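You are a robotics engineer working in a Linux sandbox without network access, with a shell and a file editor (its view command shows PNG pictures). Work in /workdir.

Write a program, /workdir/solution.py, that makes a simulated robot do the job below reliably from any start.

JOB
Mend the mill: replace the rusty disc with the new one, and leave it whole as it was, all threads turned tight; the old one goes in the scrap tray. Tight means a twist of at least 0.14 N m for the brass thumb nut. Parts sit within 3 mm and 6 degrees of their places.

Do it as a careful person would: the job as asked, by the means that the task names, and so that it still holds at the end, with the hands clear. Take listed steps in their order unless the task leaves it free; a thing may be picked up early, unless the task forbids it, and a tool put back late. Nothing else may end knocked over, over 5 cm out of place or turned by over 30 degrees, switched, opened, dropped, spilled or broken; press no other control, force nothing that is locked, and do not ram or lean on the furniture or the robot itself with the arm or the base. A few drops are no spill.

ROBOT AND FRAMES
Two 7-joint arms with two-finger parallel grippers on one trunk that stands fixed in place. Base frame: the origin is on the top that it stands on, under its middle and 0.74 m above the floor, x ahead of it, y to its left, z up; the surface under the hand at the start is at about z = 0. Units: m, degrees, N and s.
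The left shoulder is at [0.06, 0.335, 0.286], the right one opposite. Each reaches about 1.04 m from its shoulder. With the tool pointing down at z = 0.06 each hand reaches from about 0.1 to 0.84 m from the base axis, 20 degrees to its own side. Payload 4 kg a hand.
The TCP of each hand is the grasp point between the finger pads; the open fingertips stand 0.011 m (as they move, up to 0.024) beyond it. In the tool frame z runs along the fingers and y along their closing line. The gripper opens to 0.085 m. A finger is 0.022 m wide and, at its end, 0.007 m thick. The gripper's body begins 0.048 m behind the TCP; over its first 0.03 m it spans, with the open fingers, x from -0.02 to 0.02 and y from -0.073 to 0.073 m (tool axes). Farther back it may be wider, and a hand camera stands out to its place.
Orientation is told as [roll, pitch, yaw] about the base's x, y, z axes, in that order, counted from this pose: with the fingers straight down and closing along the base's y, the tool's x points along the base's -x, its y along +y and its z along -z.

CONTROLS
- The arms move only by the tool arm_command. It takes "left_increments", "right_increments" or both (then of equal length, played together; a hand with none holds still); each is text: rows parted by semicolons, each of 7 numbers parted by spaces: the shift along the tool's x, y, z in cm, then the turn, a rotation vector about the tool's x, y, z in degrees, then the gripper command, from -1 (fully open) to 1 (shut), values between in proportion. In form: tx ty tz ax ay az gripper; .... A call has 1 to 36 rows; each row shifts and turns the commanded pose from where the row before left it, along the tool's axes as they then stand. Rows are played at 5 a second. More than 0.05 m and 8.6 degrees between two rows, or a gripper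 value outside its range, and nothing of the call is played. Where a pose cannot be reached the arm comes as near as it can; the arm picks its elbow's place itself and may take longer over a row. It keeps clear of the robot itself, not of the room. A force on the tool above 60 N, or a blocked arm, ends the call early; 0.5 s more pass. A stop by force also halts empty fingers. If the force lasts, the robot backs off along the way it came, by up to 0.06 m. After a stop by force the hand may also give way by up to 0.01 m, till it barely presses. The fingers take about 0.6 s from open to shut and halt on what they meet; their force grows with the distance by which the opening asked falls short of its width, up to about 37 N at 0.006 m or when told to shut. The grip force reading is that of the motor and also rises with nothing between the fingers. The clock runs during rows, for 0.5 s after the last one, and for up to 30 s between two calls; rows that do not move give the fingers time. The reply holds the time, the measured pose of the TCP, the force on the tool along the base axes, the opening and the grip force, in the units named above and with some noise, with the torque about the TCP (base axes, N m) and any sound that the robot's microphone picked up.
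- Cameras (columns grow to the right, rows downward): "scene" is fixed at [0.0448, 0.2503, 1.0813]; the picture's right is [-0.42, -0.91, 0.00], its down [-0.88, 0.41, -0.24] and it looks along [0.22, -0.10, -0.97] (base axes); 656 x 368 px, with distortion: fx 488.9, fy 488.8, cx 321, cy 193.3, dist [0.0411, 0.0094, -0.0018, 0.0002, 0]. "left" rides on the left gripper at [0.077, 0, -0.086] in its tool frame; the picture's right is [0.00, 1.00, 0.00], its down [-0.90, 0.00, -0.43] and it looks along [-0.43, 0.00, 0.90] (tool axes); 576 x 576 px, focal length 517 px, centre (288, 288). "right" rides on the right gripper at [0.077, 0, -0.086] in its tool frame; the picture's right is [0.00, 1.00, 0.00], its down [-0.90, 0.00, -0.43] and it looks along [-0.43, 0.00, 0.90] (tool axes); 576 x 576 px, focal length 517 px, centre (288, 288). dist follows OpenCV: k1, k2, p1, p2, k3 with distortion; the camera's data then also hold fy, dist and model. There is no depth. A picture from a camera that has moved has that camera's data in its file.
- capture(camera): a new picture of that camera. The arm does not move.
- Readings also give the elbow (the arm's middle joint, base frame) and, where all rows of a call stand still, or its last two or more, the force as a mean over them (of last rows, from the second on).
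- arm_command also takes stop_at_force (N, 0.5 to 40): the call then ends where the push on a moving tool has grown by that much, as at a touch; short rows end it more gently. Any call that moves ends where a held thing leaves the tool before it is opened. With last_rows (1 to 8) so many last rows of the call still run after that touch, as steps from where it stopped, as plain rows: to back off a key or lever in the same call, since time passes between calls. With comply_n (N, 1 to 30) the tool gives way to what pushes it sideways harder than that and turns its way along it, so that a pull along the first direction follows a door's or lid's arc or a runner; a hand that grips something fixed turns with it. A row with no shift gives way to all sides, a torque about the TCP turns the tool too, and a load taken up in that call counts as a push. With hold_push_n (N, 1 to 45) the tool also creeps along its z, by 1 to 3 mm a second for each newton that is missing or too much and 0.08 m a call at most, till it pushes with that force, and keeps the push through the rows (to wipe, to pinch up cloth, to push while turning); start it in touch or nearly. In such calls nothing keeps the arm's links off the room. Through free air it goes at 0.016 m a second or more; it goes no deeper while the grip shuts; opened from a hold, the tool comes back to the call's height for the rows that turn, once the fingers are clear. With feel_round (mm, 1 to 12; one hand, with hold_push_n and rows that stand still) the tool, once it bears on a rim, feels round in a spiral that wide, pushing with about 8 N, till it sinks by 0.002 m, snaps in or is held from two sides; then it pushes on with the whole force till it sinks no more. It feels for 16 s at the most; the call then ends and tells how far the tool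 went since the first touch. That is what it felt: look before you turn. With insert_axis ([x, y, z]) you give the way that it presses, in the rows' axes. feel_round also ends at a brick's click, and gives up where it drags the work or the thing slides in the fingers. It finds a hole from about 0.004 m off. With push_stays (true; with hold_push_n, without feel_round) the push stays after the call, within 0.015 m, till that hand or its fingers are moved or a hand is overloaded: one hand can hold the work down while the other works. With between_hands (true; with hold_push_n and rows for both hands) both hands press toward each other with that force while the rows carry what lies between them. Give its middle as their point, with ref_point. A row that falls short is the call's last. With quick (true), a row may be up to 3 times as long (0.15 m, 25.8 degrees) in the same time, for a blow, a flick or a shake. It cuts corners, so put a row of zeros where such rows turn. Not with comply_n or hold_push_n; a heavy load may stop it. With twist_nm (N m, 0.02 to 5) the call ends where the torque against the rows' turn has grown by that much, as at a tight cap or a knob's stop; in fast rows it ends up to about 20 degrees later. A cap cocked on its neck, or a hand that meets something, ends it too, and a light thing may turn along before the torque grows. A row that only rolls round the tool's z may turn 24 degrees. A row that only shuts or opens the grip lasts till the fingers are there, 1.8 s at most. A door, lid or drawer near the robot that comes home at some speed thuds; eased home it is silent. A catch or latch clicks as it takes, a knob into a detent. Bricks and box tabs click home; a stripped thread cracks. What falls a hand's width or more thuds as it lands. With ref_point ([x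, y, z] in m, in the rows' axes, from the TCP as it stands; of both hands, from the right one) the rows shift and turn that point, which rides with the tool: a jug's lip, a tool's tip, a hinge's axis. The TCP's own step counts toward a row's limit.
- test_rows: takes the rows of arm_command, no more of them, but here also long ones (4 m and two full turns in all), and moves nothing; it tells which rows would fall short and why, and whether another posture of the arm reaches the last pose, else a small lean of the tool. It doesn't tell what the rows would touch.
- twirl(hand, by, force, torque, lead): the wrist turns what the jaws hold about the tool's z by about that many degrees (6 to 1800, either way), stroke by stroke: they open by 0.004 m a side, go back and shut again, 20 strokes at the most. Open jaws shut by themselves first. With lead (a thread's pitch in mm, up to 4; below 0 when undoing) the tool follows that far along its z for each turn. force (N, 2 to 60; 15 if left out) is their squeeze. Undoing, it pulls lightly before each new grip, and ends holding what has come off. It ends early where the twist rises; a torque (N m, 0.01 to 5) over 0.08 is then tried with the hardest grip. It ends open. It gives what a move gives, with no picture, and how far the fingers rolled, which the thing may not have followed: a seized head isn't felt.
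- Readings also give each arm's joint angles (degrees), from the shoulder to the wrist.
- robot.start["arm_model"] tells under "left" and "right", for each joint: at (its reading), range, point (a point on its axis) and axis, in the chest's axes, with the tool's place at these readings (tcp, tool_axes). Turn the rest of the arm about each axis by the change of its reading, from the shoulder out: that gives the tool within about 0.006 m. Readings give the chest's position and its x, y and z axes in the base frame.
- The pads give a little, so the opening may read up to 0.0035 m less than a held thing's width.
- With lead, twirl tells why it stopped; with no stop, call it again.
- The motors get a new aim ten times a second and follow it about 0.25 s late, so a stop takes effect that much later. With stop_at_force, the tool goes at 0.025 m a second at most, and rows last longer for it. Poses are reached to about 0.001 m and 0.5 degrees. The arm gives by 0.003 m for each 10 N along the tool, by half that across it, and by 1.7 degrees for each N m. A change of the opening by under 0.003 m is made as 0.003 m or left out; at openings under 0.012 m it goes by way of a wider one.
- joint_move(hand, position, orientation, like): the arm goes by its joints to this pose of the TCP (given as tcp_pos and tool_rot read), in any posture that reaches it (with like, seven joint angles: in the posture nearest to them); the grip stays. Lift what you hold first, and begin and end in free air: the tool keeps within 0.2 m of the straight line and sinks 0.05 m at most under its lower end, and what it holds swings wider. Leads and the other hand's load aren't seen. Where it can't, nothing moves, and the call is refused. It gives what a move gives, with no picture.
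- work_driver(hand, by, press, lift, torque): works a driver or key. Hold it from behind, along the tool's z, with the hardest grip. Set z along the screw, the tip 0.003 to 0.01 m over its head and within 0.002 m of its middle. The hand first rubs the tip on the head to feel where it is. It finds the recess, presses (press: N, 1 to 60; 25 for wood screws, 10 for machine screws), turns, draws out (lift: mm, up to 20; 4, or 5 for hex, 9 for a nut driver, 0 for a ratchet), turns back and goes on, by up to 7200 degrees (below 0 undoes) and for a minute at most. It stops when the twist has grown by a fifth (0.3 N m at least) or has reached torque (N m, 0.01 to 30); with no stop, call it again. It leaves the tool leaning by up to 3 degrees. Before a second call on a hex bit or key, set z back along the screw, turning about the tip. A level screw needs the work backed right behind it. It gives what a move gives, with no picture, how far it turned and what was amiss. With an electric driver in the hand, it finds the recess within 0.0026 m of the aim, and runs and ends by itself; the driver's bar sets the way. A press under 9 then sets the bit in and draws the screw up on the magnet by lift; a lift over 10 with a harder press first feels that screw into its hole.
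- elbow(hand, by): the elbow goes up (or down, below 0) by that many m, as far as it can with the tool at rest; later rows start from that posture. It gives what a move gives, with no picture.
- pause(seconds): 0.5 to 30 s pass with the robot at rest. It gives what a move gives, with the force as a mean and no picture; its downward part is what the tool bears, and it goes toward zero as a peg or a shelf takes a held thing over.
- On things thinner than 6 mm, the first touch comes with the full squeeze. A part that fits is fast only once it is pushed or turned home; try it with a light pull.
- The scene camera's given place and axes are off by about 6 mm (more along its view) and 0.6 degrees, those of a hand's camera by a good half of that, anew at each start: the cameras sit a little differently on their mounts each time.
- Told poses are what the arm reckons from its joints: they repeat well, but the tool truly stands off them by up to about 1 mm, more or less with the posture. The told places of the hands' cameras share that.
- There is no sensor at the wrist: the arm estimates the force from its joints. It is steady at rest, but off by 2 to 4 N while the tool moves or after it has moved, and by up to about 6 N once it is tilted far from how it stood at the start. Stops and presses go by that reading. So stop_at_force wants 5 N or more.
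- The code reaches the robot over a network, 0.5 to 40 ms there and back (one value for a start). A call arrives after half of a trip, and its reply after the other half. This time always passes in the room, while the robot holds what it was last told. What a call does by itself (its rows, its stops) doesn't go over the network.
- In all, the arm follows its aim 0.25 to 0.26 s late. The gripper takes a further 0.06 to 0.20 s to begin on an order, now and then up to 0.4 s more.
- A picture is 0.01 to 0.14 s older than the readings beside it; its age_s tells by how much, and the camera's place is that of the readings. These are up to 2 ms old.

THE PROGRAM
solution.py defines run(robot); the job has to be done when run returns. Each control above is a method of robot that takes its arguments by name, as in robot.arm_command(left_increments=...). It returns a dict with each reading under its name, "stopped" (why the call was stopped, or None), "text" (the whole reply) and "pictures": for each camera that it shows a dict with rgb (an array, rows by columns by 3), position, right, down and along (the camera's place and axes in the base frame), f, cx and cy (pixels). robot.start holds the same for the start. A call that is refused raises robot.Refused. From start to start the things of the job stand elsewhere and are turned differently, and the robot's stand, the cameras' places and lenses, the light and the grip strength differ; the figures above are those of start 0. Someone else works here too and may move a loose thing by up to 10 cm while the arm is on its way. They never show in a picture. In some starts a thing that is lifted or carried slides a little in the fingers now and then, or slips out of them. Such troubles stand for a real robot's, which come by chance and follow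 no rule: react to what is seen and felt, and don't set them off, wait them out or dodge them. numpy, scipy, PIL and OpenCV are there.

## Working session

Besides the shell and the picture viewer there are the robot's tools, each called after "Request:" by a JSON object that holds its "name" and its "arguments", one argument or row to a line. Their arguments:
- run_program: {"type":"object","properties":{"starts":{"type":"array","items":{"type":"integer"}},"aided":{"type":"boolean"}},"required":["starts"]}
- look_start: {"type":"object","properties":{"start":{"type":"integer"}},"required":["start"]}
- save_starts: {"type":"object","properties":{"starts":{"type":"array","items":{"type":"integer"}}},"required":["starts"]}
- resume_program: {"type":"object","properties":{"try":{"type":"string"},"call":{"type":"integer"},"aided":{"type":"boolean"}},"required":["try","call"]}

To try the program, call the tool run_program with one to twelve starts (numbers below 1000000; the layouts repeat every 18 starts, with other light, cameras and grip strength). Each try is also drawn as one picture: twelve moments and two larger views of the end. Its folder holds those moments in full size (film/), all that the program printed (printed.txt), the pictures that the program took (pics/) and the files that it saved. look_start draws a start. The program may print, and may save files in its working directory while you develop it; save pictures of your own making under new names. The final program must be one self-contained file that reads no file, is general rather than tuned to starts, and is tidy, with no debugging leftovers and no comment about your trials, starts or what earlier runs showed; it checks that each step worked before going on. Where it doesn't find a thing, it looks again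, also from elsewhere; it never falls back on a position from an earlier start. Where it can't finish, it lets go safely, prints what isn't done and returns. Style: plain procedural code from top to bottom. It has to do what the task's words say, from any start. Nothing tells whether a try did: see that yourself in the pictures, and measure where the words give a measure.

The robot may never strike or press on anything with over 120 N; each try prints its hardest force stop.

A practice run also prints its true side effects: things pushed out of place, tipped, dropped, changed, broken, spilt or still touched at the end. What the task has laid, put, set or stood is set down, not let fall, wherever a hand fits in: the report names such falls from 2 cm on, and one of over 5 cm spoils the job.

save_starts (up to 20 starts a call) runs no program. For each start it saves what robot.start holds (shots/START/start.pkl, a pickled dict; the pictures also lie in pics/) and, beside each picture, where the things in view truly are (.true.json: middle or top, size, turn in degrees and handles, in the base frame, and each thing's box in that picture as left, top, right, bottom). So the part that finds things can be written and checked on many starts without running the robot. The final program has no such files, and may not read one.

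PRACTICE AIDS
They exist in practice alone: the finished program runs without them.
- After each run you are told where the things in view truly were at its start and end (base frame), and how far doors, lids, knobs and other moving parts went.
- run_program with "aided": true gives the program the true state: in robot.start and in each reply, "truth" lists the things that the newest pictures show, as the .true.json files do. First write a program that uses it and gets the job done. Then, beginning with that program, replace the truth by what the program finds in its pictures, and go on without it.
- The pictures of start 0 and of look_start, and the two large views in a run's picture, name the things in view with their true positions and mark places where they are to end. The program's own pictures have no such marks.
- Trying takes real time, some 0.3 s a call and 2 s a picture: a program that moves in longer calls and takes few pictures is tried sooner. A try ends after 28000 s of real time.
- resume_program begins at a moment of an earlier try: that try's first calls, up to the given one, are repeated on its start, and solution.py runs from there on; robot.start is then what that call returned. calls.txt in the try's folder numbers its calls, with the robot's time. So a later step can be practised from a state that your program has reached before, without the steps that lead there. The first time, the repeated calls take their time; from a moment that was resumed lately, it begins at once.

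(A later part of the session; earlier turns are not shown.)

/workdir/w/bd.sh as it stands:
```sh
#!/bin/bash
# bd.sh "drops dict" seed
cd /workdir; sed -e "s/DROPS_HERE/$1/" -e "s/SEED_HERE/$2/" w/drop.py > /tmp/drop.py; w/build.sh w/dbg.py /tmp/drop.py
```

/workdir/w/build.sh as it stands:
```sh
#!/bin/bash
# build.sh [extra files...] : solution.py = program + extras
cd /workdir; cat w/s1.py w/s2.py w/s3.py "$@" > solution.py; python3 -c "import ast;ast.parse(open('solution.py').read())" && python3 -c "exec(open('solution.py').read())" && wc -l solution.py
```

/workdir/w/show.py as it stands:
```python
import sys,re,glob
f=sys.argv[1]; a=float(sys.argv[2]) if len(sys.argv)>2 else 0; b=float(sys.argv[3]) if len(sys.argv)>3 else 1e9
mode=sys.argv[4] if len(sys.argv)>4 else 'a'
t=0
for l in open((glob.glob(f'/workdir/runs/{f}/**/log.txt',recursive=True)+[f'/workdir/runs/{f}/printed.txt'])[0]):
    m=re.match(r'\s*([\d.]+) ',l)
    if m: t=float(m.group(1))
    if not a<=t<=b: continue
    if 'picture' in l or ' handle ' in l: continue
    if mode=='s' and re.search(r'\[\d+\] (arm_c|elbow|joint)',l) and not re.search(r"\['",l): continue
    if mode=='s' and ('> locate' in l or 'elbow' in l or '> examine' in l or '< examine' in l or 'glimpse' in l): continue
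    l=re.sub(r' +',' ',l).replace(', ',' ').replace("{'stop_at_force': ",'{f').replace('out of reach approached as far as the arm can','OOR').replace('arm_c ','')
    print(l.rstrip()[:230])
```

```bash
cd /workdir; (timeout 280 python3 w/p4.py crank rest 4 > /tmp/a.txt 2>&1 &  timeout 280 python3 w/p4.py 'old disc' tray 4 > /tmp/b.txt 2>&1; wait); cat /tmp/a.txt /tmp/b.txt
```

```text
down [ 0.56 -0.6  -0.57] com h 25
   (0.45, 0.05) tilt 55 left rest grip lean 30 [-3.  5. 53.] tool lean 27 -> 30 part tilt 0 0s
   (0.36, 0.36) tilt 55 left rest grip lean 8 [-2.  0. 55.] tool lean 50 -> 8 part tilt 0 1s
   (0.2, -0.02) tilt 55 left rest grip lean 8 [-1.  1. 55.] tool lean 48 -> 8 part tilt 0 0s
   (0.48, 0.25) tilt 55 left rest grip lean 15 [-3.  0. 54.] tool lean 46 -> 15 part tilt 0 0s
down [ 0.69 -0.11 -0.72] com h 27
   (0.45, 0.05) tilt 44 left rest grip lean 15 [-3.  2. 54.] tool lean 30 -> 15 part tilt 0 1s
   (0.36, 0.36) tilt 44 left rest grip lean 8 [-1.  1. 55.] tool lean 38 -> 8 part tilt 0 1s
   (0.2, -0.02) tilt 44 left rest grip lean 45 [-9.  0. 51.] tool lean 6 -> 45 part tilt 0 0s
   (0.48, 0.25) tilt 44 left rest grip lean 15 [-3.  1. 54.] tool lean 29 -> 15 part tilt 0 1s
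down [-0.54  0.56  0.63] com h 26
   (0.45, 0.05) tilt 129 NONE 0s
   (0.36, 0.36) tilt 129 NONE 0s
   (0.2, -0.02) tilt 129 NONE 0s
   (0.48, 0.25) tilt 129 NONE 0s
down [-0.72 -0.08  0.69] com h 27
   (0.45, 0.05) tilt 133 right table grip lean 105 [15.  4. 22.] tool lean 29 -> 47 part tilt 60 0s
   (0.36, 0.36) tilt 133 NONE 0s
   (0.2, -0.02) tilt 133 NONE 0s
   (0.48, 0.25) tilt 133 left table grip lean 97 [15.  0. 36.] tool lean 36 -> 52 part tilt 45 0s
down [-0.59 -0.37  0.72] com h 27
   (0.45, 0.05) tilt 136 left table grip lean 105 [15.  4. 22.] tool lean 34 -> 62 part tilt 45 0s
   (0.36, 0.36) tilt 136 left table grip lean 97 [15.  4. 24.] tool lean 41 -> 54 part tilt 45 0s
   (0.2, -0.02) tilt 136 right table grip lean 97 [15.  4. 20.] tool lean 41 -> 54 part tilt 45 0s
   (0.48, 0.25) tilt 136 left table grip lean 97 [15.  4. 24.] tool lean 41 -> 54 part tilt 45 0s
down [-0.45  0.05  0.89] com h 28
   (0.45, 0.05) tilt 153 left table grip lean 105 [14. -4. 34.] tool lean 48 -> 47 part tilt 60 0s
   (0.36, 0.36) tilt 153 NONE 0s
   (0.2, -0.02) tilt 153 NONE 0s
   (0.48, 0.25) tilt 153 left table grip lean 98 [15. -4. 36.] tool lean 56 -> 54 part tilt 45 0s
down [ 0.65  0.37 -0.67] com h 26
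   (0.45, 0.05) tilt 48 left rest grip lean 8 [-2.  0. 55.] tool lean 42 -> 8 part tilt 0 1s
   (0.36, 0.36) tilt 48 left rest grip lean 53 [-9. -9. 36.] tool lean 12 -> 53 part tilt 0 0s
   (0.2, -0.02) tilt 48 left rest grip lean 15 [-2. -2. 54.] tool lean 34 -> 15 part tilt 0 1s
   (0.48, 0.25) tilt 48 left rest grip lean 8 [-1.  1. 55.] tool lean 47 -> 8 part tilt 0 0s
down [-0.7   0.28  0.66] com h 27
   (0.45, 0.05) tilt 131 left table grip lean 97 [15. -4. 36.] tool lean 34 -> 54 part tilt 45 0s
   (0.36, 0.36) tilt 131 left table grip lean 97 [15. -4. 36.] tool lean 34 -> 54 part tilt 45 0s
   (0.2, -0.02) tilt 131 left table grip lean 98 [15. -4. 36.] tool lean 34 -> 54 part tilt 45 0s
   (0.48, 0.25) tilt 131 left table grip lean 97 [15. -4. 36.] tool lean 34 -> 54 part tilt 45 0s
down [-0.28  0.74  0.61] com h 25
   (0.45, 0.05) tilt 128 NONE 0s
   (0.36, 0.36) tilt 128 NONE 0s
   (0.2, -0.02) tilt 128 NONE 0s
   (0.48, 0.25) tilt 128 NONE 0s
down [-0.36 -0.56  0.75] com h 27
   (0.45, 0.05) tilt 138 NONE 0s
   (0.36, 0.36) tilt 138 NONE 0s
   (0.2, -0.02) tilt 138 NONE 0s
   (0.48, 0.25) tilt 138 left table grip lean 105 [15.  4. 22.] tool lean 48 -> 62 part tilt 45 0s
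down [-0.  0. -1.] com h 27
   (0.45, 0.05) tilt 0 left rest grip lean 0 [-0.  0. 55.] tool lean 0 -> 0 part tilt 0 1s
   (0.36, 0.36) tilt 0 left rest grip lean 8 [-1. -1. 55.] tool lean 8 -> 8 part tilt 0 0s
   (0.2, -0.02) tilt 0 left rest grip lean 0 [-0.  0. 55.] tool lean 0 -> 0 part tilt 0 1s
   (0.48, 0.25) tilt 0 left rest grip lean 0 [-0.  0. 55.] tool lean 0 -> 0 part tilt 0 1s
down [ 0.43  0.91 -0.  ] com h 38
   (0.45, 0.05) tilt 90 left rest grip lean 52 [-5. -9. 50.] tool lean 38 -> 52 part tilt 0 0s
   (0.36, 0.36) tilt 90 left rest grip lean 45 [-4. -8. 51.] tool lean 45 -> 45 part tilt 0 0s
   (0.2, -0.02) tilt 90 NONE 0s
   (0.48, 0.25) tilt 90 left rest grip lean 45 [-4. -8. 51.] tool lean 45 -> 45 part tilt 0 0s
down [-0.19  0.71  0.68] com h 35
   (0.45, 0.05) tilt 133 right table grip lean 90 [13.  0. 28.] tool lean 43 -> 60 part tilt 30 0s
   (0.36, 0.36) tilt 133 NONE 0s
   (0.2, -0.02) tilt 133 NONE 0s
   (0.48, 0.25) tilt 133 left table grip lean 90 [13.  0. 28.] tool lean 43 -> 60 part tilt 30 0s
down [-0.  0.  1.] com h 42
   (0.45, 0.05) tilt 180 NONE 0s
   (0.36, 0.36) tilt 180 NONE 0s
   (0.2, -0.02) tilt 180 NONE 0s
   (0.48, 0.25) tilt 180 NONE 0s
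down [ 0.  0. -1.] com h 8
   (0.45, 0.05) tilt 0 right tray grip lean 0 [-0.  0. 50.] tool lean 0 -> 0 part tilt 0 2s
   (0.36, 0.36) tilt 0 left tray grip lean 8 [-1.  0. 50.] tool lean 7 -> 7 part tilt 0 1s
   (0.2, -0.02) tilt 0 right tray grip lean 0 [-0.  0. 50.] tool lean 0 -> 0 part tilt 0 2s
   (0.48, 0.25) tilt 0 left tray grip lean 8 [-1.  0. 50.] tool lean 8 -> 7 part tilt 0 2s
```

Request:
{"name": "run_program", "arguments": {
  "starts": [404,808,1111,1212],
  "aided": true
}}

```text
start 404: the program ran to its end; ended at 1007 s after 371 calls; force stops 0; side effects: none; picture: runs/036_start404/film.png
truly, at the start (base frame, m): food mill bowl middle [0.3, 0.219, 0.059], turned -98.0 degrees; new disc middle [0.374, -0.02, 0.025], turned -126.0 degrees; mill crank middle [0.287, 0.163, 0.098], turned -98.0 degrees; brass thumb nut middle [0.289, 0.175, 0.116], turned -98.0 degrees; rusty disc middle [0.289, 0.175, 0.075], turned -98.0 degrees; scrap tray top [0.36, -0.23, 0.004], turned -90.0 degrees; leaflet middle [0.586, 0.105, 0.133], turned -95.0 degrees; scrap tray middle [0.36, -0.23, 0.011], turned -90.0 degrees; crank rest middle [0.37, 0.445, 0.03], turned -90.0 degrees
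truly, at the end (base frame, m): food mill bowl middle [0.3, 0.217, 0.059], turned -98.0 degrees; new disc middle [0.289, 0.173, 0.075], turned -117.0 degrees; mill crank middle [0.287, 0.16, 0.098], turned -100.0 degrees; brass thumb nut middle [0.289, 0.173, 0.116], turned 91.0 degrees; rusty disc middle [0.361, -0.23, 0.029], turned -49.0 degrees; scrap tray top [0.36, -0.23, 0.004], turned -90.0 degrees; crank rest middle [0.37, 0.446, 0.03], turned -90.0 degrees; scrap tray middle [0.36, -0.23, 0.011], turned -90.0 degrees; leaflet middle [0.586, 0.105, 0.133], turned -95.0 degrees
330 Trying again: the crank slipped out of the fingers.
573 Trying again: the new disc is not where it was.
1005 The mill is mended.

start 808: the program ran to its end; ended at 833 s after 306 calls; force stops 0; side effects: none; picture: runs/036_start808/film.png
truly, at the start (base frame, m): food mill bowl middle [0.348, 0.217, 0.059], turned -76.0 degrees; new disc middle [0.28, -0.048, 0.025], turned 71.0 degrees; mill crank middle [0.358, 0.16, 0.098], turned -76.0 degrees; brass thumb nut middle [0.355, 0.173, 0.116], turned -76.0 degrees; rusty disc middle [0.355, 0.173, 0.075], turned -76.0 degrees; scrap tray top [0.36, -0.23, 0.004], turned -90.0 degrees; crank rest middle [0.37, 0.445, 0.03], turned -90.0 degrees; leaflet middle [0.623, 0.103, 0.133], turned -88.0 degrees; scrap tray middle [0.36, -0.23, 0.011], turned -90.0 degrees
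truly, at the end (base frame, m): food mill bowl middle [0.35, 0.215, 0.059], turned -76.0 degrees; new disc middle [0.357, 0.171, 0.075], turned 71.0 degrees; mill crank middle [0.36, 0.158, 0.098], turned -76.0 degrees; brass thumb nut middle [0.357, 0.17, 0.116], turned -178.0 degrees; rusty disc middle [0.361, -0.23, 0.029], turned -120.0 degrees; scrap tray top [0.36, -0.23, 0.004], turned -90.0 degrees; scrap tray middle [0.36, -0.23, 0.011], turned -90.0 degrees; crank rest middle [0.371, 0.445, 0.03], turned -90.0 degrees
828 The mill is mended.

start 1111: the program ran to its end; ended at 877 s after 323 calls; force stops 0; side effects: none; picture: runs/036_start1111/film.png
truly, at the start (base frame, m): food mill bowl middle [0.267, 0.222, 0.059], turned -81.0 degrees; new disc middle [0.313, -0.035, 0.025], turned -82.0 degrees; mill crank middle [0.272, 0.164, 0.098], turned -81.0 degrees; brass thumb nut middle [0.27, 0.177, 0.116], turned -81.0 degrees; rusty disc middle [0.27, 0.177, 0.075], turned -81.0 degrees; scrap tray top [0.26, -0.23, 0.004], turned -90.0 degrees; leaflet middle [0.53, 0.176, 0.133], turned -94.0 degrees; crank rest middle [0.27, 0.445, 0.03], turned -90.0 degrees
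truly, at the end (base frame, m): food mill bowl middle [0.267, 0.22, 0.059], turned -81.0 degrees; new disc middle [0.269, 0.175, 0.075], turned -58.0 degrees; mill crank middle [0.271, 0.161, 0.098], turned -81.0 degrees; brass thumb nut middle [0.269, 0.175, 0.116], turned 111.0 degrees; rusty disc middle [0.26, -0.229, 0.029], turned -34.0 degrees; scrap tray top [0.26, -0.23, 0.004], turned -90.0 degrees; leaflet middle [0.53, 0.176, 0.133], turned -94.0 degrees; crank rest middle [0.271, 0.446, 0.03], turned -90.0 degrees; scrap tray middle [0.26, -0.23, 0.011], turned -90.0 degrees
874 The mill is mended.

start 1212: the program ran to its end; ended at 867 s after 324 calls; force stops 0; side effects: none; picture: runs/036_start1212/film.png
truly, at the start (base frame, m): food mill bowl middle [0.238, 0.222, 0.059], turned -86.0 degrees; new disc middle [0.299, -0.001, 0.025], turned -80.0 degrees; mill crank middle [0.238, 0.164, 0.098], turned -86.0 degrees; brass thumb nut middle [0.237, 0.177, 0.116], turned -86.0 degrees; rusty disc middle [0.237, 0.177, 0.075], turned -86.0 degrees; leaflet middle [0.496, 0.151, 0.133], turned -84.0 degrees; crank rest middle [0.32, 0.495, 0.03], turned -90.0 degrees; scrap tray middle [0.31, -0.18, 0.011], turned -90.0 degrees
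truly, at the end (base frame, m): food mill bowl middle [0.238, 0.22, 0.059], turned -87.0 degrees; new disc middle [0.236, 0.175, 0.075], turned -62.0 degrees; mill crank middle [0.237, 0.161, 0.098], turned -87.0 degrees; brass thumb nut middle [0.236, 0.175, 0.116], turned 75.0 degrees; rusty disc middle [0.31, -0.18, 0.029], turned -13.0 degrees; scrap tray top [0.31, -0.18, 0.004], turned -90.0 degrees; leaflet middle [0.496, 0.151, 0.133], turned -84.0 degrees; crank rest middle [0.321, 0.496, 0.03], turned -90.0 degrees; scrap tray middle [0.31, -0.18, 0.011], turned -90.0 degrees
863 The mill is mended.
```

```bash
cd /workdir; w/bd.sh "{'crank>rest': (1,'way'), 'crank>mill': (1,'way hover'), 'old disc>tray': (1,'way'), 'new disc>mill': (1,'way hover')}" 2
```

```text
1578 solution.py
```

Request:
{"name": "run_program", "arguments": {
  "starts": [0,1,2,3,5,6],
  "aided": true
}}

```text
start 0: the program ran to its end; ended at 1653 s after 536 calls; force stops 0; side effects: fm disc was dropped, not set down; fm rusty was dropped, not set down; fm crank was dropped, not set down; picture: runs/037_start0/film.png
truly, at the start (base frame, m): food mill bowl middle [0.274, 0.275, 0.059], turned -95.0 degrees; new disc middle [0.348, 0.004, 0.025], turned 13.0 degrees; mill crank middle [0.264, 0.218, 0.098], turned -95.0 degrees; brass thumb nut middle [0.265, 0.231, 0.116], turned -95.0 degrees; rusty disc middle [0.265, 0.231, 0.075], turned -95.0 degrees; scrap tray top [0.31, -0.18, 0.004], turned -90.0 degrees; crank rest middle [0.32, 0.495, 0.03], turned -90.0 degrees; leaflet middle [0.596, 0.288, 0.133], turned -98.0 degrees; scrap tray middle [0.31, -0.18, 0.011], turned -90.0 degrees
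truly, at the end (base frame, m): food mill bowl middle [0.272, 0.275, 0.059], turned -95.0 degrees; new disc middle [0.263, 0.231, 0.075], turned 49.0 degrees; mill crank middle [0.262, 0.217, 0.098], turned -94.0 degrees; brass thumb nut middle [0.263, 0.231, 0.116], turned 170.0 degrees; rusty disc middle [0.31, -0.181, 0.029], turned -128.0 degrees; scrap tray top [0.31, -0.18, 0.004], turned -90.0 degrees; leaflet middle [0.597, 0.288, 0.133], turned -98.0 degrees; crank rest middle [0.32, 0.496, 0.03], turned -90.0 degrees; scrap tray middle [0.31, -0.18, 0.011], turned -90.0 degrees
337 PROVOKED crank>rest way (328.7 356.7 130.8 y-125.5 t1.3)
339 Trying again: the crank slipped out of the fingers.
340    now crank TRUE c(390 340 33) y-89.0 t42 z[-0.05, 0.116] mill (264.1 230.8 0.0 y-96.1 t0.0)
585 PROVOKED old disc>tray way (329.3 98.5 135.0 y175.5 t3.2)
587 Trying again: the old disc slipped out of the fingers.
588    now old disc TRUE c(333 99 27) y-74.0 t2 z[0.0, 0.054] mill (262.3 232.0 0.0 y-93.9 t0.0)
755 PROVOKED new disc>mill way (316.6 146.0 137.6 y140.9 t0.3)
757 Trying again: the new disc slipped out of the fingers.
758    now new disc TRUE c(375 37 23) y67.0 t133 z[-0.04, 0.085] mill (262.5 231.7 0.0 y-94.8 t0.0)
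841 Trying again: the fingers cannot get at the new disc.
1277 PROVOKED crank>mill way (295.9 272.6 130.1 y-103.6 t0.5)
1279 Trying again: the crank slipped out of the fingers.
1280    now crank TRUE c(279 239 85) y-79.0 t58 z[-0.004, 0.175] mill (262.5 231.7 0.0 y-94.9 t0.0)
1650 The mill is mended.

start 1: the program ran to its end; ended at 2078 s after 788 calls; force stops 0; side effects: none; picture: runs/037_start1/film.png
truly, at the start (base frame, m): food mill bowl middle [0.317, 0.185, 0.059], turned -71.0 degrees; new disc middle [0.4, -0.06, 0.025], turned 152.0 degrees; mill crank middle [0.332, 0.129, 0.098], turned -71.0 degrees; brass thumb nut middle [0.327, 0.141, 0.116], turned -71.0 degrees; rusty disc middle [0.327, 0.141, 0.075], turned -71.0 degrees; scrap tray top [0.36, -0.23, 0.004], turned -90.0 degrees; scrap tray middle [0.36, -0.23, 0.011], turned -90.0 degrees; leaflet middle [0.613, 0.285, 0.133], turned -81.0 degrees
truly, at the end (base frame, m): food mill bowl middle [0.322, 0.186, 0.059], turned -74.0 degrees; new disc middle [0.38, 0.027, 0.025], turned 169.0 degrees; mill crank middle [0.392, 0.445, 0.057], turned -136.0 degrees; rusty disc middle [0.36, -0.23, 0.029], turned -117.0 degrees; scrap tray top [0.36, -0.23, 0.004], turned -90.0 degrees; crank rest middle [0.402, 0.455, 0.03], turned -90.0 degrees; scrap tray middle [0.36, -0.23, 0.011], turned -90.0 degrees
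369 PROVOKED crank>rest way (387.8 354.2 129.8 y-116.4 t0.9)
370 Trying again: the crank slipped out of the fingers.
372    now crank TRUE c(348 304 30) y-76.0 t51 z[-0.058, 0.118] mill (325.7 140.1 0.0 y-71.1 t0.0)
454 Trying again: the crank slipped out of the fingers.
458    now crank TRUE c(335 313 30) y-97.0 t51 z[-0.058, 0.118] mill (325.5 140.0 0.0 y-72.1 t0.0)
541 Trying again: the crank slipped out of the fingers.
545    now crank TRUE c(320 320 30) y-134.0 t51 z[-0.058, 0.118] mill (325.4 139.9 0.0 y-72.0 t0.0)
686 Trying again: the crank does not go onto the rest.
703 Trying again: the rest is not where it was.
710 Trying again: the left hand was held up on its way.
848 Trying again: the old disc slipped out of the fingers.
853    now old disc TRUE c(331 142 75) y-73.0 t0 z[0.05, 0.1] mill (330.6 141.9 0.0 y-73.8 t0.0)
889 Trying again: the fingers cannot get at the old disc.
951 Trying again: the fingers cannot get at the old disc.
1126 PROVOKED new disc>mill way (387.7 17.6 132.0 y-128.2 t0.2)
1128 Trying again: the new disc slipped out of the fingers.
1129    now new disc TRUE c(380 27 25) y169.0 t0 z[0.0, 0.05] mill (330.6 142.2 0.0 y-73.8 t0.0)
1180 Trying again: the new disc is not where it was.
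1234 Trying again: the new disc is not where it was.
1288 Trying again: the new disc is not where it was.
1342 Trying again: the new disc is not where it was.
1396 Trying again: the new disc is not where it was.
1450 Trying again: the new disc is not where it was.
1505 Trying again: the new disc is not where it was.
1558 Trying again: the new disc is not where it was.
1612 Trying again: the new disc is not where it was.
1666 Trying again: the new disc is not where it was.
1746 Trying again: the new disc is not where it was.
1799 Trying again: the new disc is not where it was.
1852 Trying again: the new disc is not where it was.
1907 Trying again: the new disc is not where it was.
1960 Trying again: the new disc is not where it was.
2014 Trying again: the new disc is not where it was.
2068 Trying again: the new disc is not where it was.
2071 Stopped: the new disc could not be put on the mill. Not done: new disc to the mill, crank to the mill, nut to the mill, nut turned tight.

start 2: the program ran to its end; ended at 1843 s after 555 calls; force stops 0; side effects: none; picture: runs/037_start2/film.png
truly, at the start (base frame, m): food mill bowl middle [0.328, 0.206, 0.059], turned -112.0 degrees; new disc middle [0.401, -0.061, 0.025], turned -90.0 degrees; mill crank middle [0.303, 0.154, 0.098], turned -112.0 degrees; brass thumb nut middle [0.307, 0.166, 0.116], turned -112.0 degrees; rusty disc middle [0.307, 0.166, 0.075], turned -112.0 degrees; scrap tray top [0.36, -0.23, 0.004], turned -90.0 degrees; crank rest middle [0.37, 0.445, 0.03], turned -90.0 degrees; leaflet middle [0.654, 0.079, 0.133], turned -86.0 degrees; scrap tray middle [0.36, -0.23, 0.011], turned -90.0 degrees
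truly, at the end (base frame, m): food mill bowl middle [0.307, 0.211, 0.059], turned -108.0 degrees; new disc middle [0.29, 0.17, 0.075], turned -69.0 degrees; mill crank middle [0.285, 0.157, 0.098], turned -109.0 degrees; brass thumb nut middle [0.289, 0.169, 0.116], turned 177.0 degrees; rusty disc middle [0.361, -0.23, 0.029], turned -109.0 degrees; scrap tray top [0.36, -0.23, 0.004], turned -90.0 degrees; scrap tray middle [0.36, -0.23, 0.011], turned -90.0 degrees; crank rest middle [0.371, 0.446, 0.03], turned -90.0 degrees
319 PROVOKED crank>rest way (359.9 257.5 130.1 y-131.3 t2.6)
321 Trying again: the crank slipped out of the fingers.
322    now crank TRUE c(394 320 19) y82.0 t138 z[-0.063, 0.101] mill (305.8 163.3 0.0 y-112.3 t0.0)
937 Trying again: the left hand was held up on its way.
938 Trying again: the crank cannot be set on the rest in this grip.
947 PROVOKED crank>mill way (442.6 256.9 119.4 y-95.1 t25.6)
949 Trying again: the crank slipped out of the fingers.
953    now crank TRUE c(466 164 33) y-107.0 t42 z[-0.05, 0.116] mill (306.0 163.1 0.0 y-110.3 t0.0)
1163 PROVOKED old disc>tray way (391.2 -121.8 135.5 y-178.4 t2.0)
1165 Trying again: the old disc slipped out of the fingers.
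1167    now old disc TRUE c(390 -114 39) y-64.0 t13 z[-0.001, 0.08] mill (296.8 171.0 0.0 y-102.4 t0.0)
1328 PROVOKED new disc>mill hover (297.4 173.2 130.7 y152.5 t0.2)
1331 Trying again: the new disc slipped out of the fingers.
1332    now new disc TRUE c(297 170 75) y-63.0 t0 z[0.05, 0.1] mill (297.5 172.4 0.0 y-102.4 t0.0)
1481 Trying again: the nut is not where it was.
1839 The mill is mended.

start 3: the program ran to its end; ended at 533 s after 229 calls; force stops 0; side effects: none; picture: runs/037_start3/film.png
truly, at the start (base frame, m): food mill bowl middle [0.358, 0.226, 0.059], turned -82.0 degrees; new disc middle [0.152, 0.019, 0.025], turned -60.0 degrees; mill crank middle [0.361, 0.168, 0.098], turned -82.0 degrees; brass thumb nut middle [0.359, 0.181, 0.116], turned -82.0 degrees; rusty disc middle [0.359, 0.181, 0.075], turned -82.0 degrees; scrap tray top [0.31, -0.18, 0.004], turned -90.0 degrees; leaflet middle [0.603, 0.297, 0.133], turned -93.0 degrees; crank rest middle [0.32, 0.495, 0.03], turned -90.0 degrees; scrap tray middle [0.31, -0.18, 0.011], turned -90.0 degrees
truly, at the end (base frame, m): food mill bowl middle [0.357, 0.225, 0.059], turned -83.0 degrees; new disc middle [0.152, 0.019, 0.025], turned -60.0 degrees; mill crank middle [0.353, 0.677, 0.033], turned -89.0 degrees; brass thumb nut middle [0.42, -0.021, 0.009], turned -177.0 degrees; rusty disc middle [0.357, 0.18, 0.075], turned -83.0 degrees; scrap tray top [0.31, -0.18, 0.004], turned -90.0 degrees; leaflet middle [0.603, 0.297, 0.133], turned -93.0 degrees; scrap tray middle [0.31, -0.18, 0.011], turned -90.0 degrees; crank rest middle [0.32, 0.495, 0.03], turned -90.0 degrees
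324 PROVOKED crank>rest way (382.8 277.5 129.7 y-98.1 t2.3)
326 Trying again: the crank slipped out of the fingers.
328    now crank TRUE c(395 236 106) y-157.0 t97 z[0.023, 0.188] mill (359.1 180.5 0.0 y-82.9 t0.0)
429 Trying again: the rest is not where it was.
459 Trying again: the rest is not where it was.
469 Trying again: the left hand was held up on its way.
470 Trying again: the crank cannot be set on the mill in this grip.
473 Trying again: the crank cannot be set on the mill in this grip.
475 Trying again: the crank cannot be set on the mill in this grip.
477 Trying again: the crank cannot be set on the mill in this grip.
479 Trying again: the crank cannot be set on the mill in this grip.
481 Trying again: the crank cannot be set on the mill in this grip.
484 Trying again: the crank cannot be set on the mill in this grip.
486 Trying again: the crank cannot be set on the mill in this grip.
488 Trying again: the crank cannot be set on the mill in this grip.
490 Trying again: the crank cannot be set on the mill in this grip.
492 Trying again: the crank cannot be set on the mill in this grip.
494 Trying again: the crank cannot be set on the mill in this grip.
497 Trying again: the crank cannot be set on the mill in this grip.
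499 Trying again: the crank cannot be set on the mill in this grip.
499 Stopped: the crank could not be put on the rest. Not done: crank to the rest, old disc to the tray, new disc to the mill, crank to the mill, nut to the mill, nut turned tight.

start 5: the program ran to its end; ended at 1370 s after 489 calls; force stops 0; side effects: none; picture: runs/037_start5/film.png
truly, at the start (base frame, m): food mill bowl middle [0.247, 0.201, 0.059], turned -100.0 degrees; new disc middle [0.34, -0.06, 0.025], turned -1.0 degrees; mill crank middle [0.233, 0.144, 0.098], turned -100.0 degrees; brass thumb nut middle [0.235, 0.157, 0.116], turned -100.0 degrees; rusty disc middle [0.235, 0.157, 0.075], turned -100.0 degrees; scrap tray top [0.26, -0.23, 0.004], turned -90.0 degrees; leaflet middle [0.53, 0.22, 0.133], turned -84.0 degrees; crank rest middle [0.27, 0.445, 0.03], turned -90.0 degrees; scrap tray middle [0.26, -0.23, 0.011], turned -90.0 degrees
truly, at the end (base frame, m): food mill bowl middle [0.247, 0.199, 0.059], turned -100.0 degrees; new disc middle [0.235, 0.156, 0.075], turned 29.0 degrees; mill crank middle [0.233, 0.142, 0.098], turned -100.0 degrees; brass thumb nut middle [0.234, 0.155, 0.116], turned -172.0 degrees; rusty disc middle [0.261, -0.23, 0.029], turned 129.0 degrees; scrap tray top [0.26, -0.23, 0.004], turned -90.0 degrees; leaflet middle [0.535, 0.22, 0.133], turned -84.0 degrees; crank rest middle [0.27, 0.445, 0.03], turned -90.0 degrees; scrap tray middle [0.26, -0.23, 0.011], turned -90.0 degrees
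331 PROVOKED crank>rest way (300.9 284.1 130.0 y-108.9 t2.7)
333 Trying again: the crank slipped out of the fingers.
334    now crank TRUE c(409 234 30) y-61.0 t61 z[-0.059, 0.118] mill (236.1 156.2 0.0 y-99.7 t0.0)
493 Trying again: the rest is not where it was.
634 PROVOKED old disc>tray way (287.1 41.2 133.4 y161.5 t4.4)
636 Trying again: the old disc slipped out of the fingers.
638    now old disc TRUE c(399 23 22) y-105.0 t134 z[-0.043, 0.088] mill (235.8 156.2 0.0 y-99.1 t0.0)
908 PROVOKED new disc>mill hover (236.1 156.1 130.0 y140.6 t0.2)
910 Trying again: the new disc slipped out of the fingers.
911    now new disc TRUE c(236 156 75) y28.0 t0 z[0.05, 0.1] mill (236.3 156.0 0.0 y-99.3 t0.0)
996 PROVOKED crank>mill hover (236.5 155.8 129.6 y-99.3 t0.2)
998 Trying again: the crank slipped out of the fingers.
1000    now crank TRUE c(232 144 98) y-104.0 t3 z[0.051, 0.144] mill (236.1 156.0 0.0 y-99.3 t0.0)
1366 The mill is mended.

start 6: the program ran to its end; ended at 4765 s after 975 calls; force stops 1, the hardest at 135 N; side effects: fm scrap was pushed out of place; picture: runs/037_start6/film.png
truly, at the start (base frame, m): food mill bowl middle [0.238, 0.222, 0.059], turned -86.0 degrees; new disc middle [0.299, -0.001, 0.025], turned -80.0 degrees; mill crank middle [0.238, 0.164, 0.098], turned -86.0 degrees; brass thumb nut middle [0.237, 0.177, 0.116], turned -86.0 degrees; rusty disc middle [0.237, 0.177, 0.075], turned -86.0 degrees; scrap tray top [0.31, -0.18, 0.004], turned -90.0 degrees; crank rest middle [0.32, 0.495, 0.03], turned -90.0 degrees; leaflet middle [0.496, 0.151, 0.133], turned -84.0 degrees; scrap tray middle [0.31, -0.18, 0.011], turned -90.0 degrees
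truly, at the end (base frame, m): food mill bowl middle [0.171, 0.125, 0.059], turned -143.0 degrees; new disc middle [0.159, -0.128, 0.025], turned -120.0 degrees; mill crank middle [0.358, 0.341, 0.019], turned -158.0 degrees; brass thumb nut middle [0.499, 0.5, 0.009], turned 179.0 degrees; rusty disc middle [0.132, 0.101, 0.075], turned -143.0 degrees; leaflet middle [0.531, -0.335, 0.133], turned -93.0 degrees; crank rest middle [0.32, 0.495, 0.03], turned -90.0 degrees
338 PROVOKED crank>rest way (339.0 432.2 129.2 y-114.3 t0.6)
340 Trying again: the crank slipped out of the fingers.
341    now crank TRUE c(358 341 19) y-158.0 t127 z[-0.06, 0.098] mill (237.3 174.9 0.0 y-86.4 t0.0)
696 Trying again: the fingers cannot get at the crank.
1021 Trying again: the fingers cannot get at the crank.
1338 Trying again: the fingers cannot get at the crank.
1609 Trying again: the right hand was held up on its way.
1834 Trying again: the fingers cannot get at the crank.
2060 Trying again: the fingers cannot get at the crank.
2287 Trying again: the fingers cannot get at the crank.
2504 Trying again: the fingers cannot get at the crank.
2766 Trying again: the right hand was held up on its way.
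2768 Trying again: the right hand was held up on its way.
3136 Trying again: the fingers cannot get at the crank.
3484 Trying again: the right hand was held up on its way.
3488 Trying again: the right hand was held up on its way.
3779 Trying again: the fingers cannot get at the crank.
4158 Trying again: the right hand was held up on its way.
4442 Trying again: the fingers cannot get at the crank.
4756 Trying again: the right hand was held up on its way.
4758 Stopped: the crank could not be put on the rest. Not done: crank to the rest, old disc to the tray, new disc to the mill, crank to the mill, nut to the mill, nut turned tight.
```

```bash
cd /workdir; python3 w/show.py 037_start6 336 1700 s | grep -v "find \[\[view\]" | cut -c1-200 | head -70
```

```text
PROVOKED crank>rest way (339.0 432.2 129.2 y-114.3 t0.6)
 338.8 [143] l 1 [339.6 432.5 184.9] [-0.6 -0.5 -144.9] F [-0.6 0.3 -1.3] w 0.0293 q [-17 8 2 122 0 49 -15] e [119 355 702] ['heard: thud']
 339.8 > recover [crank the crank slipped out of the fingers]
Trying again: the crank slipped out of the fingers.
 now crank TRUE c(358 341 19) y-158.0 t127 z[-0.06 0.098] mill (237.3 174.9 0.0 y-86.4 t0.0)
 364.3 - find [[view view view] mill [0.237 0.175 0. ] 0.15] = [(237.0 174.8 -0.3 y0.0 t0.0) 0.94] TRUE c(238 221 59) y-87.0 t0 z[0.0 0.118]
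 382.6 - find [[view view view] crank [0.339 0.432 0.13 ] 0.15] = [(365.0 381.1 44.5 y-156.5 t129.6) 0.555] TRUE c(358 341 19) y-158.0 t127 z[-0.06 0.098] 32.7s
 426.4 - find [[view view view] crank [0.365 0.381 0.044] 0.15] = [(366.1 380.9 46.4 y-157.4 t128.7) 0.457] TRUE c(358 341 19) y-158.0 t127 z[-0.06 0.098] 33.2s
 487.5 > park [left [ 0.34 -0.12 0. ]]
 542.6 > park [left [0.237 0.175 0. ]]
 600.8 - calibrate [[view view view view view view] arr(11200 4 4)] = True [ 0.6 -1.26 0.28] [-0.23 -0.17 -0.15] 3.1s
 600.8 - find [[view view view view view view] mill [0.237 0.175 0. ] 0.15] = [(236.6 176.5 -0.0 y0.0 t0.0) 0.973] TRUE c(238 221 59) y-87.0 t0 z[0.0 0.118] 1.9s
 620.6 - find [[view view view] crank [ 0.301 -0.002 0. ] 0.15] = [(302.0 -4.1 0.0 y-179.1 t0.0) 0.156] TRUE c(358 341 19) y-158.0 t127 z[-0.06 0.098] 2.9s
 620.6 > park [right [0.249 0.26 0.12 ]]
 650.0 - find [[view view view] crank [0.249 0.26 0.12 ] 0.15] = [(365.3 378.9 43.7 y-158.2 t127.3) 0.489] TRUE c(358 341 19) y-158.0 t127 z[-0.06 0.098] 45.7s
 696.3 - find [[view view view] crank [0.365 0.379 0.044] 0.15] = [(365.4 380.6 44.9 y-156.5 t129.7) 0.494] TRUE c(358 341 19) y-158.0 t127 z[-0.06 0.098] 42.0s
 696.3 > pick_up [crank rest]
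 696.3 > plan_move [crank rest]
 696.3 > recover [crank the fingers cannot get at the crank]
Trying again: the fingers cannot get at the crank.
 745.3 - find [[view view view] mill [0.237 0.176 0. ] 0.15] = [(237.0 174.8 -0.2 y0.0 t0.0) 0.983] TRUE c(238 221 59) y-87.0 t0 z[0.0 0.118]
 763.4 - find [[view view view] crank [0.365 0.381 0.045] 0.15] = [(365.3 380.3 43.5 y-157.3 t129.9) 0.445] TRUE c(358 341 19) y-158.0 t127 z[-0.06 0.098] 40.4s
 828.2 > park [left [ 0.34 -0.12 0. ]]
 927.5 - find [[view view view] crank [ 0.3 -0.004 0. ] 0.15] = [(302.8 -0.1 0.0 y-159.3 t0.0) 0.144] TRUE c(358 341 19) y-158.0 t127 z[-0.06 0.098] 3.5s
 993.2 [267] joint r 1 [591.9 -5.3 238.6] [5.7 -2.3 -39.2] F [2.5 0.7 11.8] w 0.0855 q [31 41 0 57 0 74 109] e [301 -188 599] ['heard: thud']
 993.2 - find [[view view view] crank [0.606 0.006 0.092] 0.15] = [(588.9 2.2 0.0 y-48.0 t0.0) 0.118] TRUE c(358 341 19) y-158.0 t127 z[-0.06 0.098] 2.0s
 993.2 > park [right [0.377 0.343 0.078]]
1021.1 - find [[view view view] crank [0.377 0.343 0.078] 0.15] = [(365.6 379.7 42.7 y-157.5 t128.5) 0.437] TRUE c(358 341 19) y-158.0 t127 z[-0.06 0.098] 34.1s
1021.1 > pick_up [crank rest]
1021.1 > plan_move [crank rest]
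1021.1 > recover [crank the fingers cannot get at the crank]
Trying again: the fingers cannot get at the crank.
1068.7 - find [[view view view] mill [0.237 0.175 0. ] 0.15] = [(132.8 100.3 -0.1 y0.0 t0.0) 0.994] TRUE c(171 125 59) y-143.0 t0 z[0.0 0.118]
1084.7 - find [[view view view] mill [ 0.133 0.1 -0. ] 0.15] = [(132.7 100.4 -0.3 y0.0 t0.0) 0.879] TRUE c(171 125 59) y-143.0 t0 z[0.0 0.118]
1103.6 - find [[view view view] crank [0.365 0.38 0.043] 0.15] = [(365.1 382.1 43.1 y-158.1 t127.7) 0.445] TRUE c(358 341 19) y-158.0 t127 z[-0.06 0.098] 34.9s
1162.0 > park [left [ 0.34 -0.12 0. ]]
1246.3 > park [right [0.377 0.336 0.079]]
1294.8 - find [[view view view] crank [0.377 0.336 0.079] 0.15] = [(366.2 379.3 45.7 y-156.8 t130.3) 0.422] TRUE c(358 341 19) y-158.0 t127 z[-0.06 0.098] 32.3s
1338.5 - find [[view view view] crank [0.366 0.379 0.046] 0.15] = [(364.9 381.8 43.0 y-157.5 t127.5) 0.457] TRUE c(358 341 19) y-158.0 t127 z[-0.06 0.098] 34.6s
1338.5 > pick_up [crank rest]
1338.5 > plan_move [crank rest]
1338.5 > recover [crank the fingers cannot get at the crank]
Trying again: the fingers cannot get at the crank.
1388.9 - find [[view view view] mill [0.133 0.1 0. ] 0.15] = [(132.9 100.3 -0.2 y0.0 t0.0) 0.775] TRUE c(171 125 59) y-143.0 t0 z[0.0 0.118]
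1407.5 - find [[view view view] crank [0.365 0.382 0.043] 0.15] = [(365.3 379.8 42.6 y-156.5 t130.4) 0.452] TRUE c(358 341 19) y-158.0 t127 z[-0.06 0.098] 33.7s
1466.8 > park [left [ 0.34 -0.12 0. ]]
1550.6 - find [[view view view] crank [ 0.162 -0.124 0. ] 0.15] = [(162.9 -130.5 0.0 y-167.9 t0.0) 0.167] TRUE c(358 341 19) y-158.0 t127 z[-0.06 0.098] 2.0s
1596.1 REFUSED joint_move it found no way there; nothing moved [[ 0.119 -0.256 0.139] [ 28.481 9.847 126.865] arr(7,)]
1606.7 REFUSED joint_move it found no way there; nothing moved [[ 0.119 -0.256 0.139] [-28.481 9.847 -18.144] arr(7,)]
1608.8 > recover [crank the right hand was held up on its way]
Trying again: the right hand was held up on its way.
1613.2 > park [right [0.133 0.1 0. ]]
1636.7 - find [[view view view] mill [0.133 0.1 0. ] 0.15] = [(132.7 100.0 -0.3 y0.0 t0.0) 0.946] TRUE c(171 125 59) y-143.0 t0 z[0.0 0.118]
1655.8 - find [[view view view] crank [0.365 0.382 0.043] 0.15] = [(365.9 381.0 43.8 y-157.6 t129.2) 0.453] TRUE c(358 341 19) y-158.0 t127 z[-0.06 0.098] 31.0s
```

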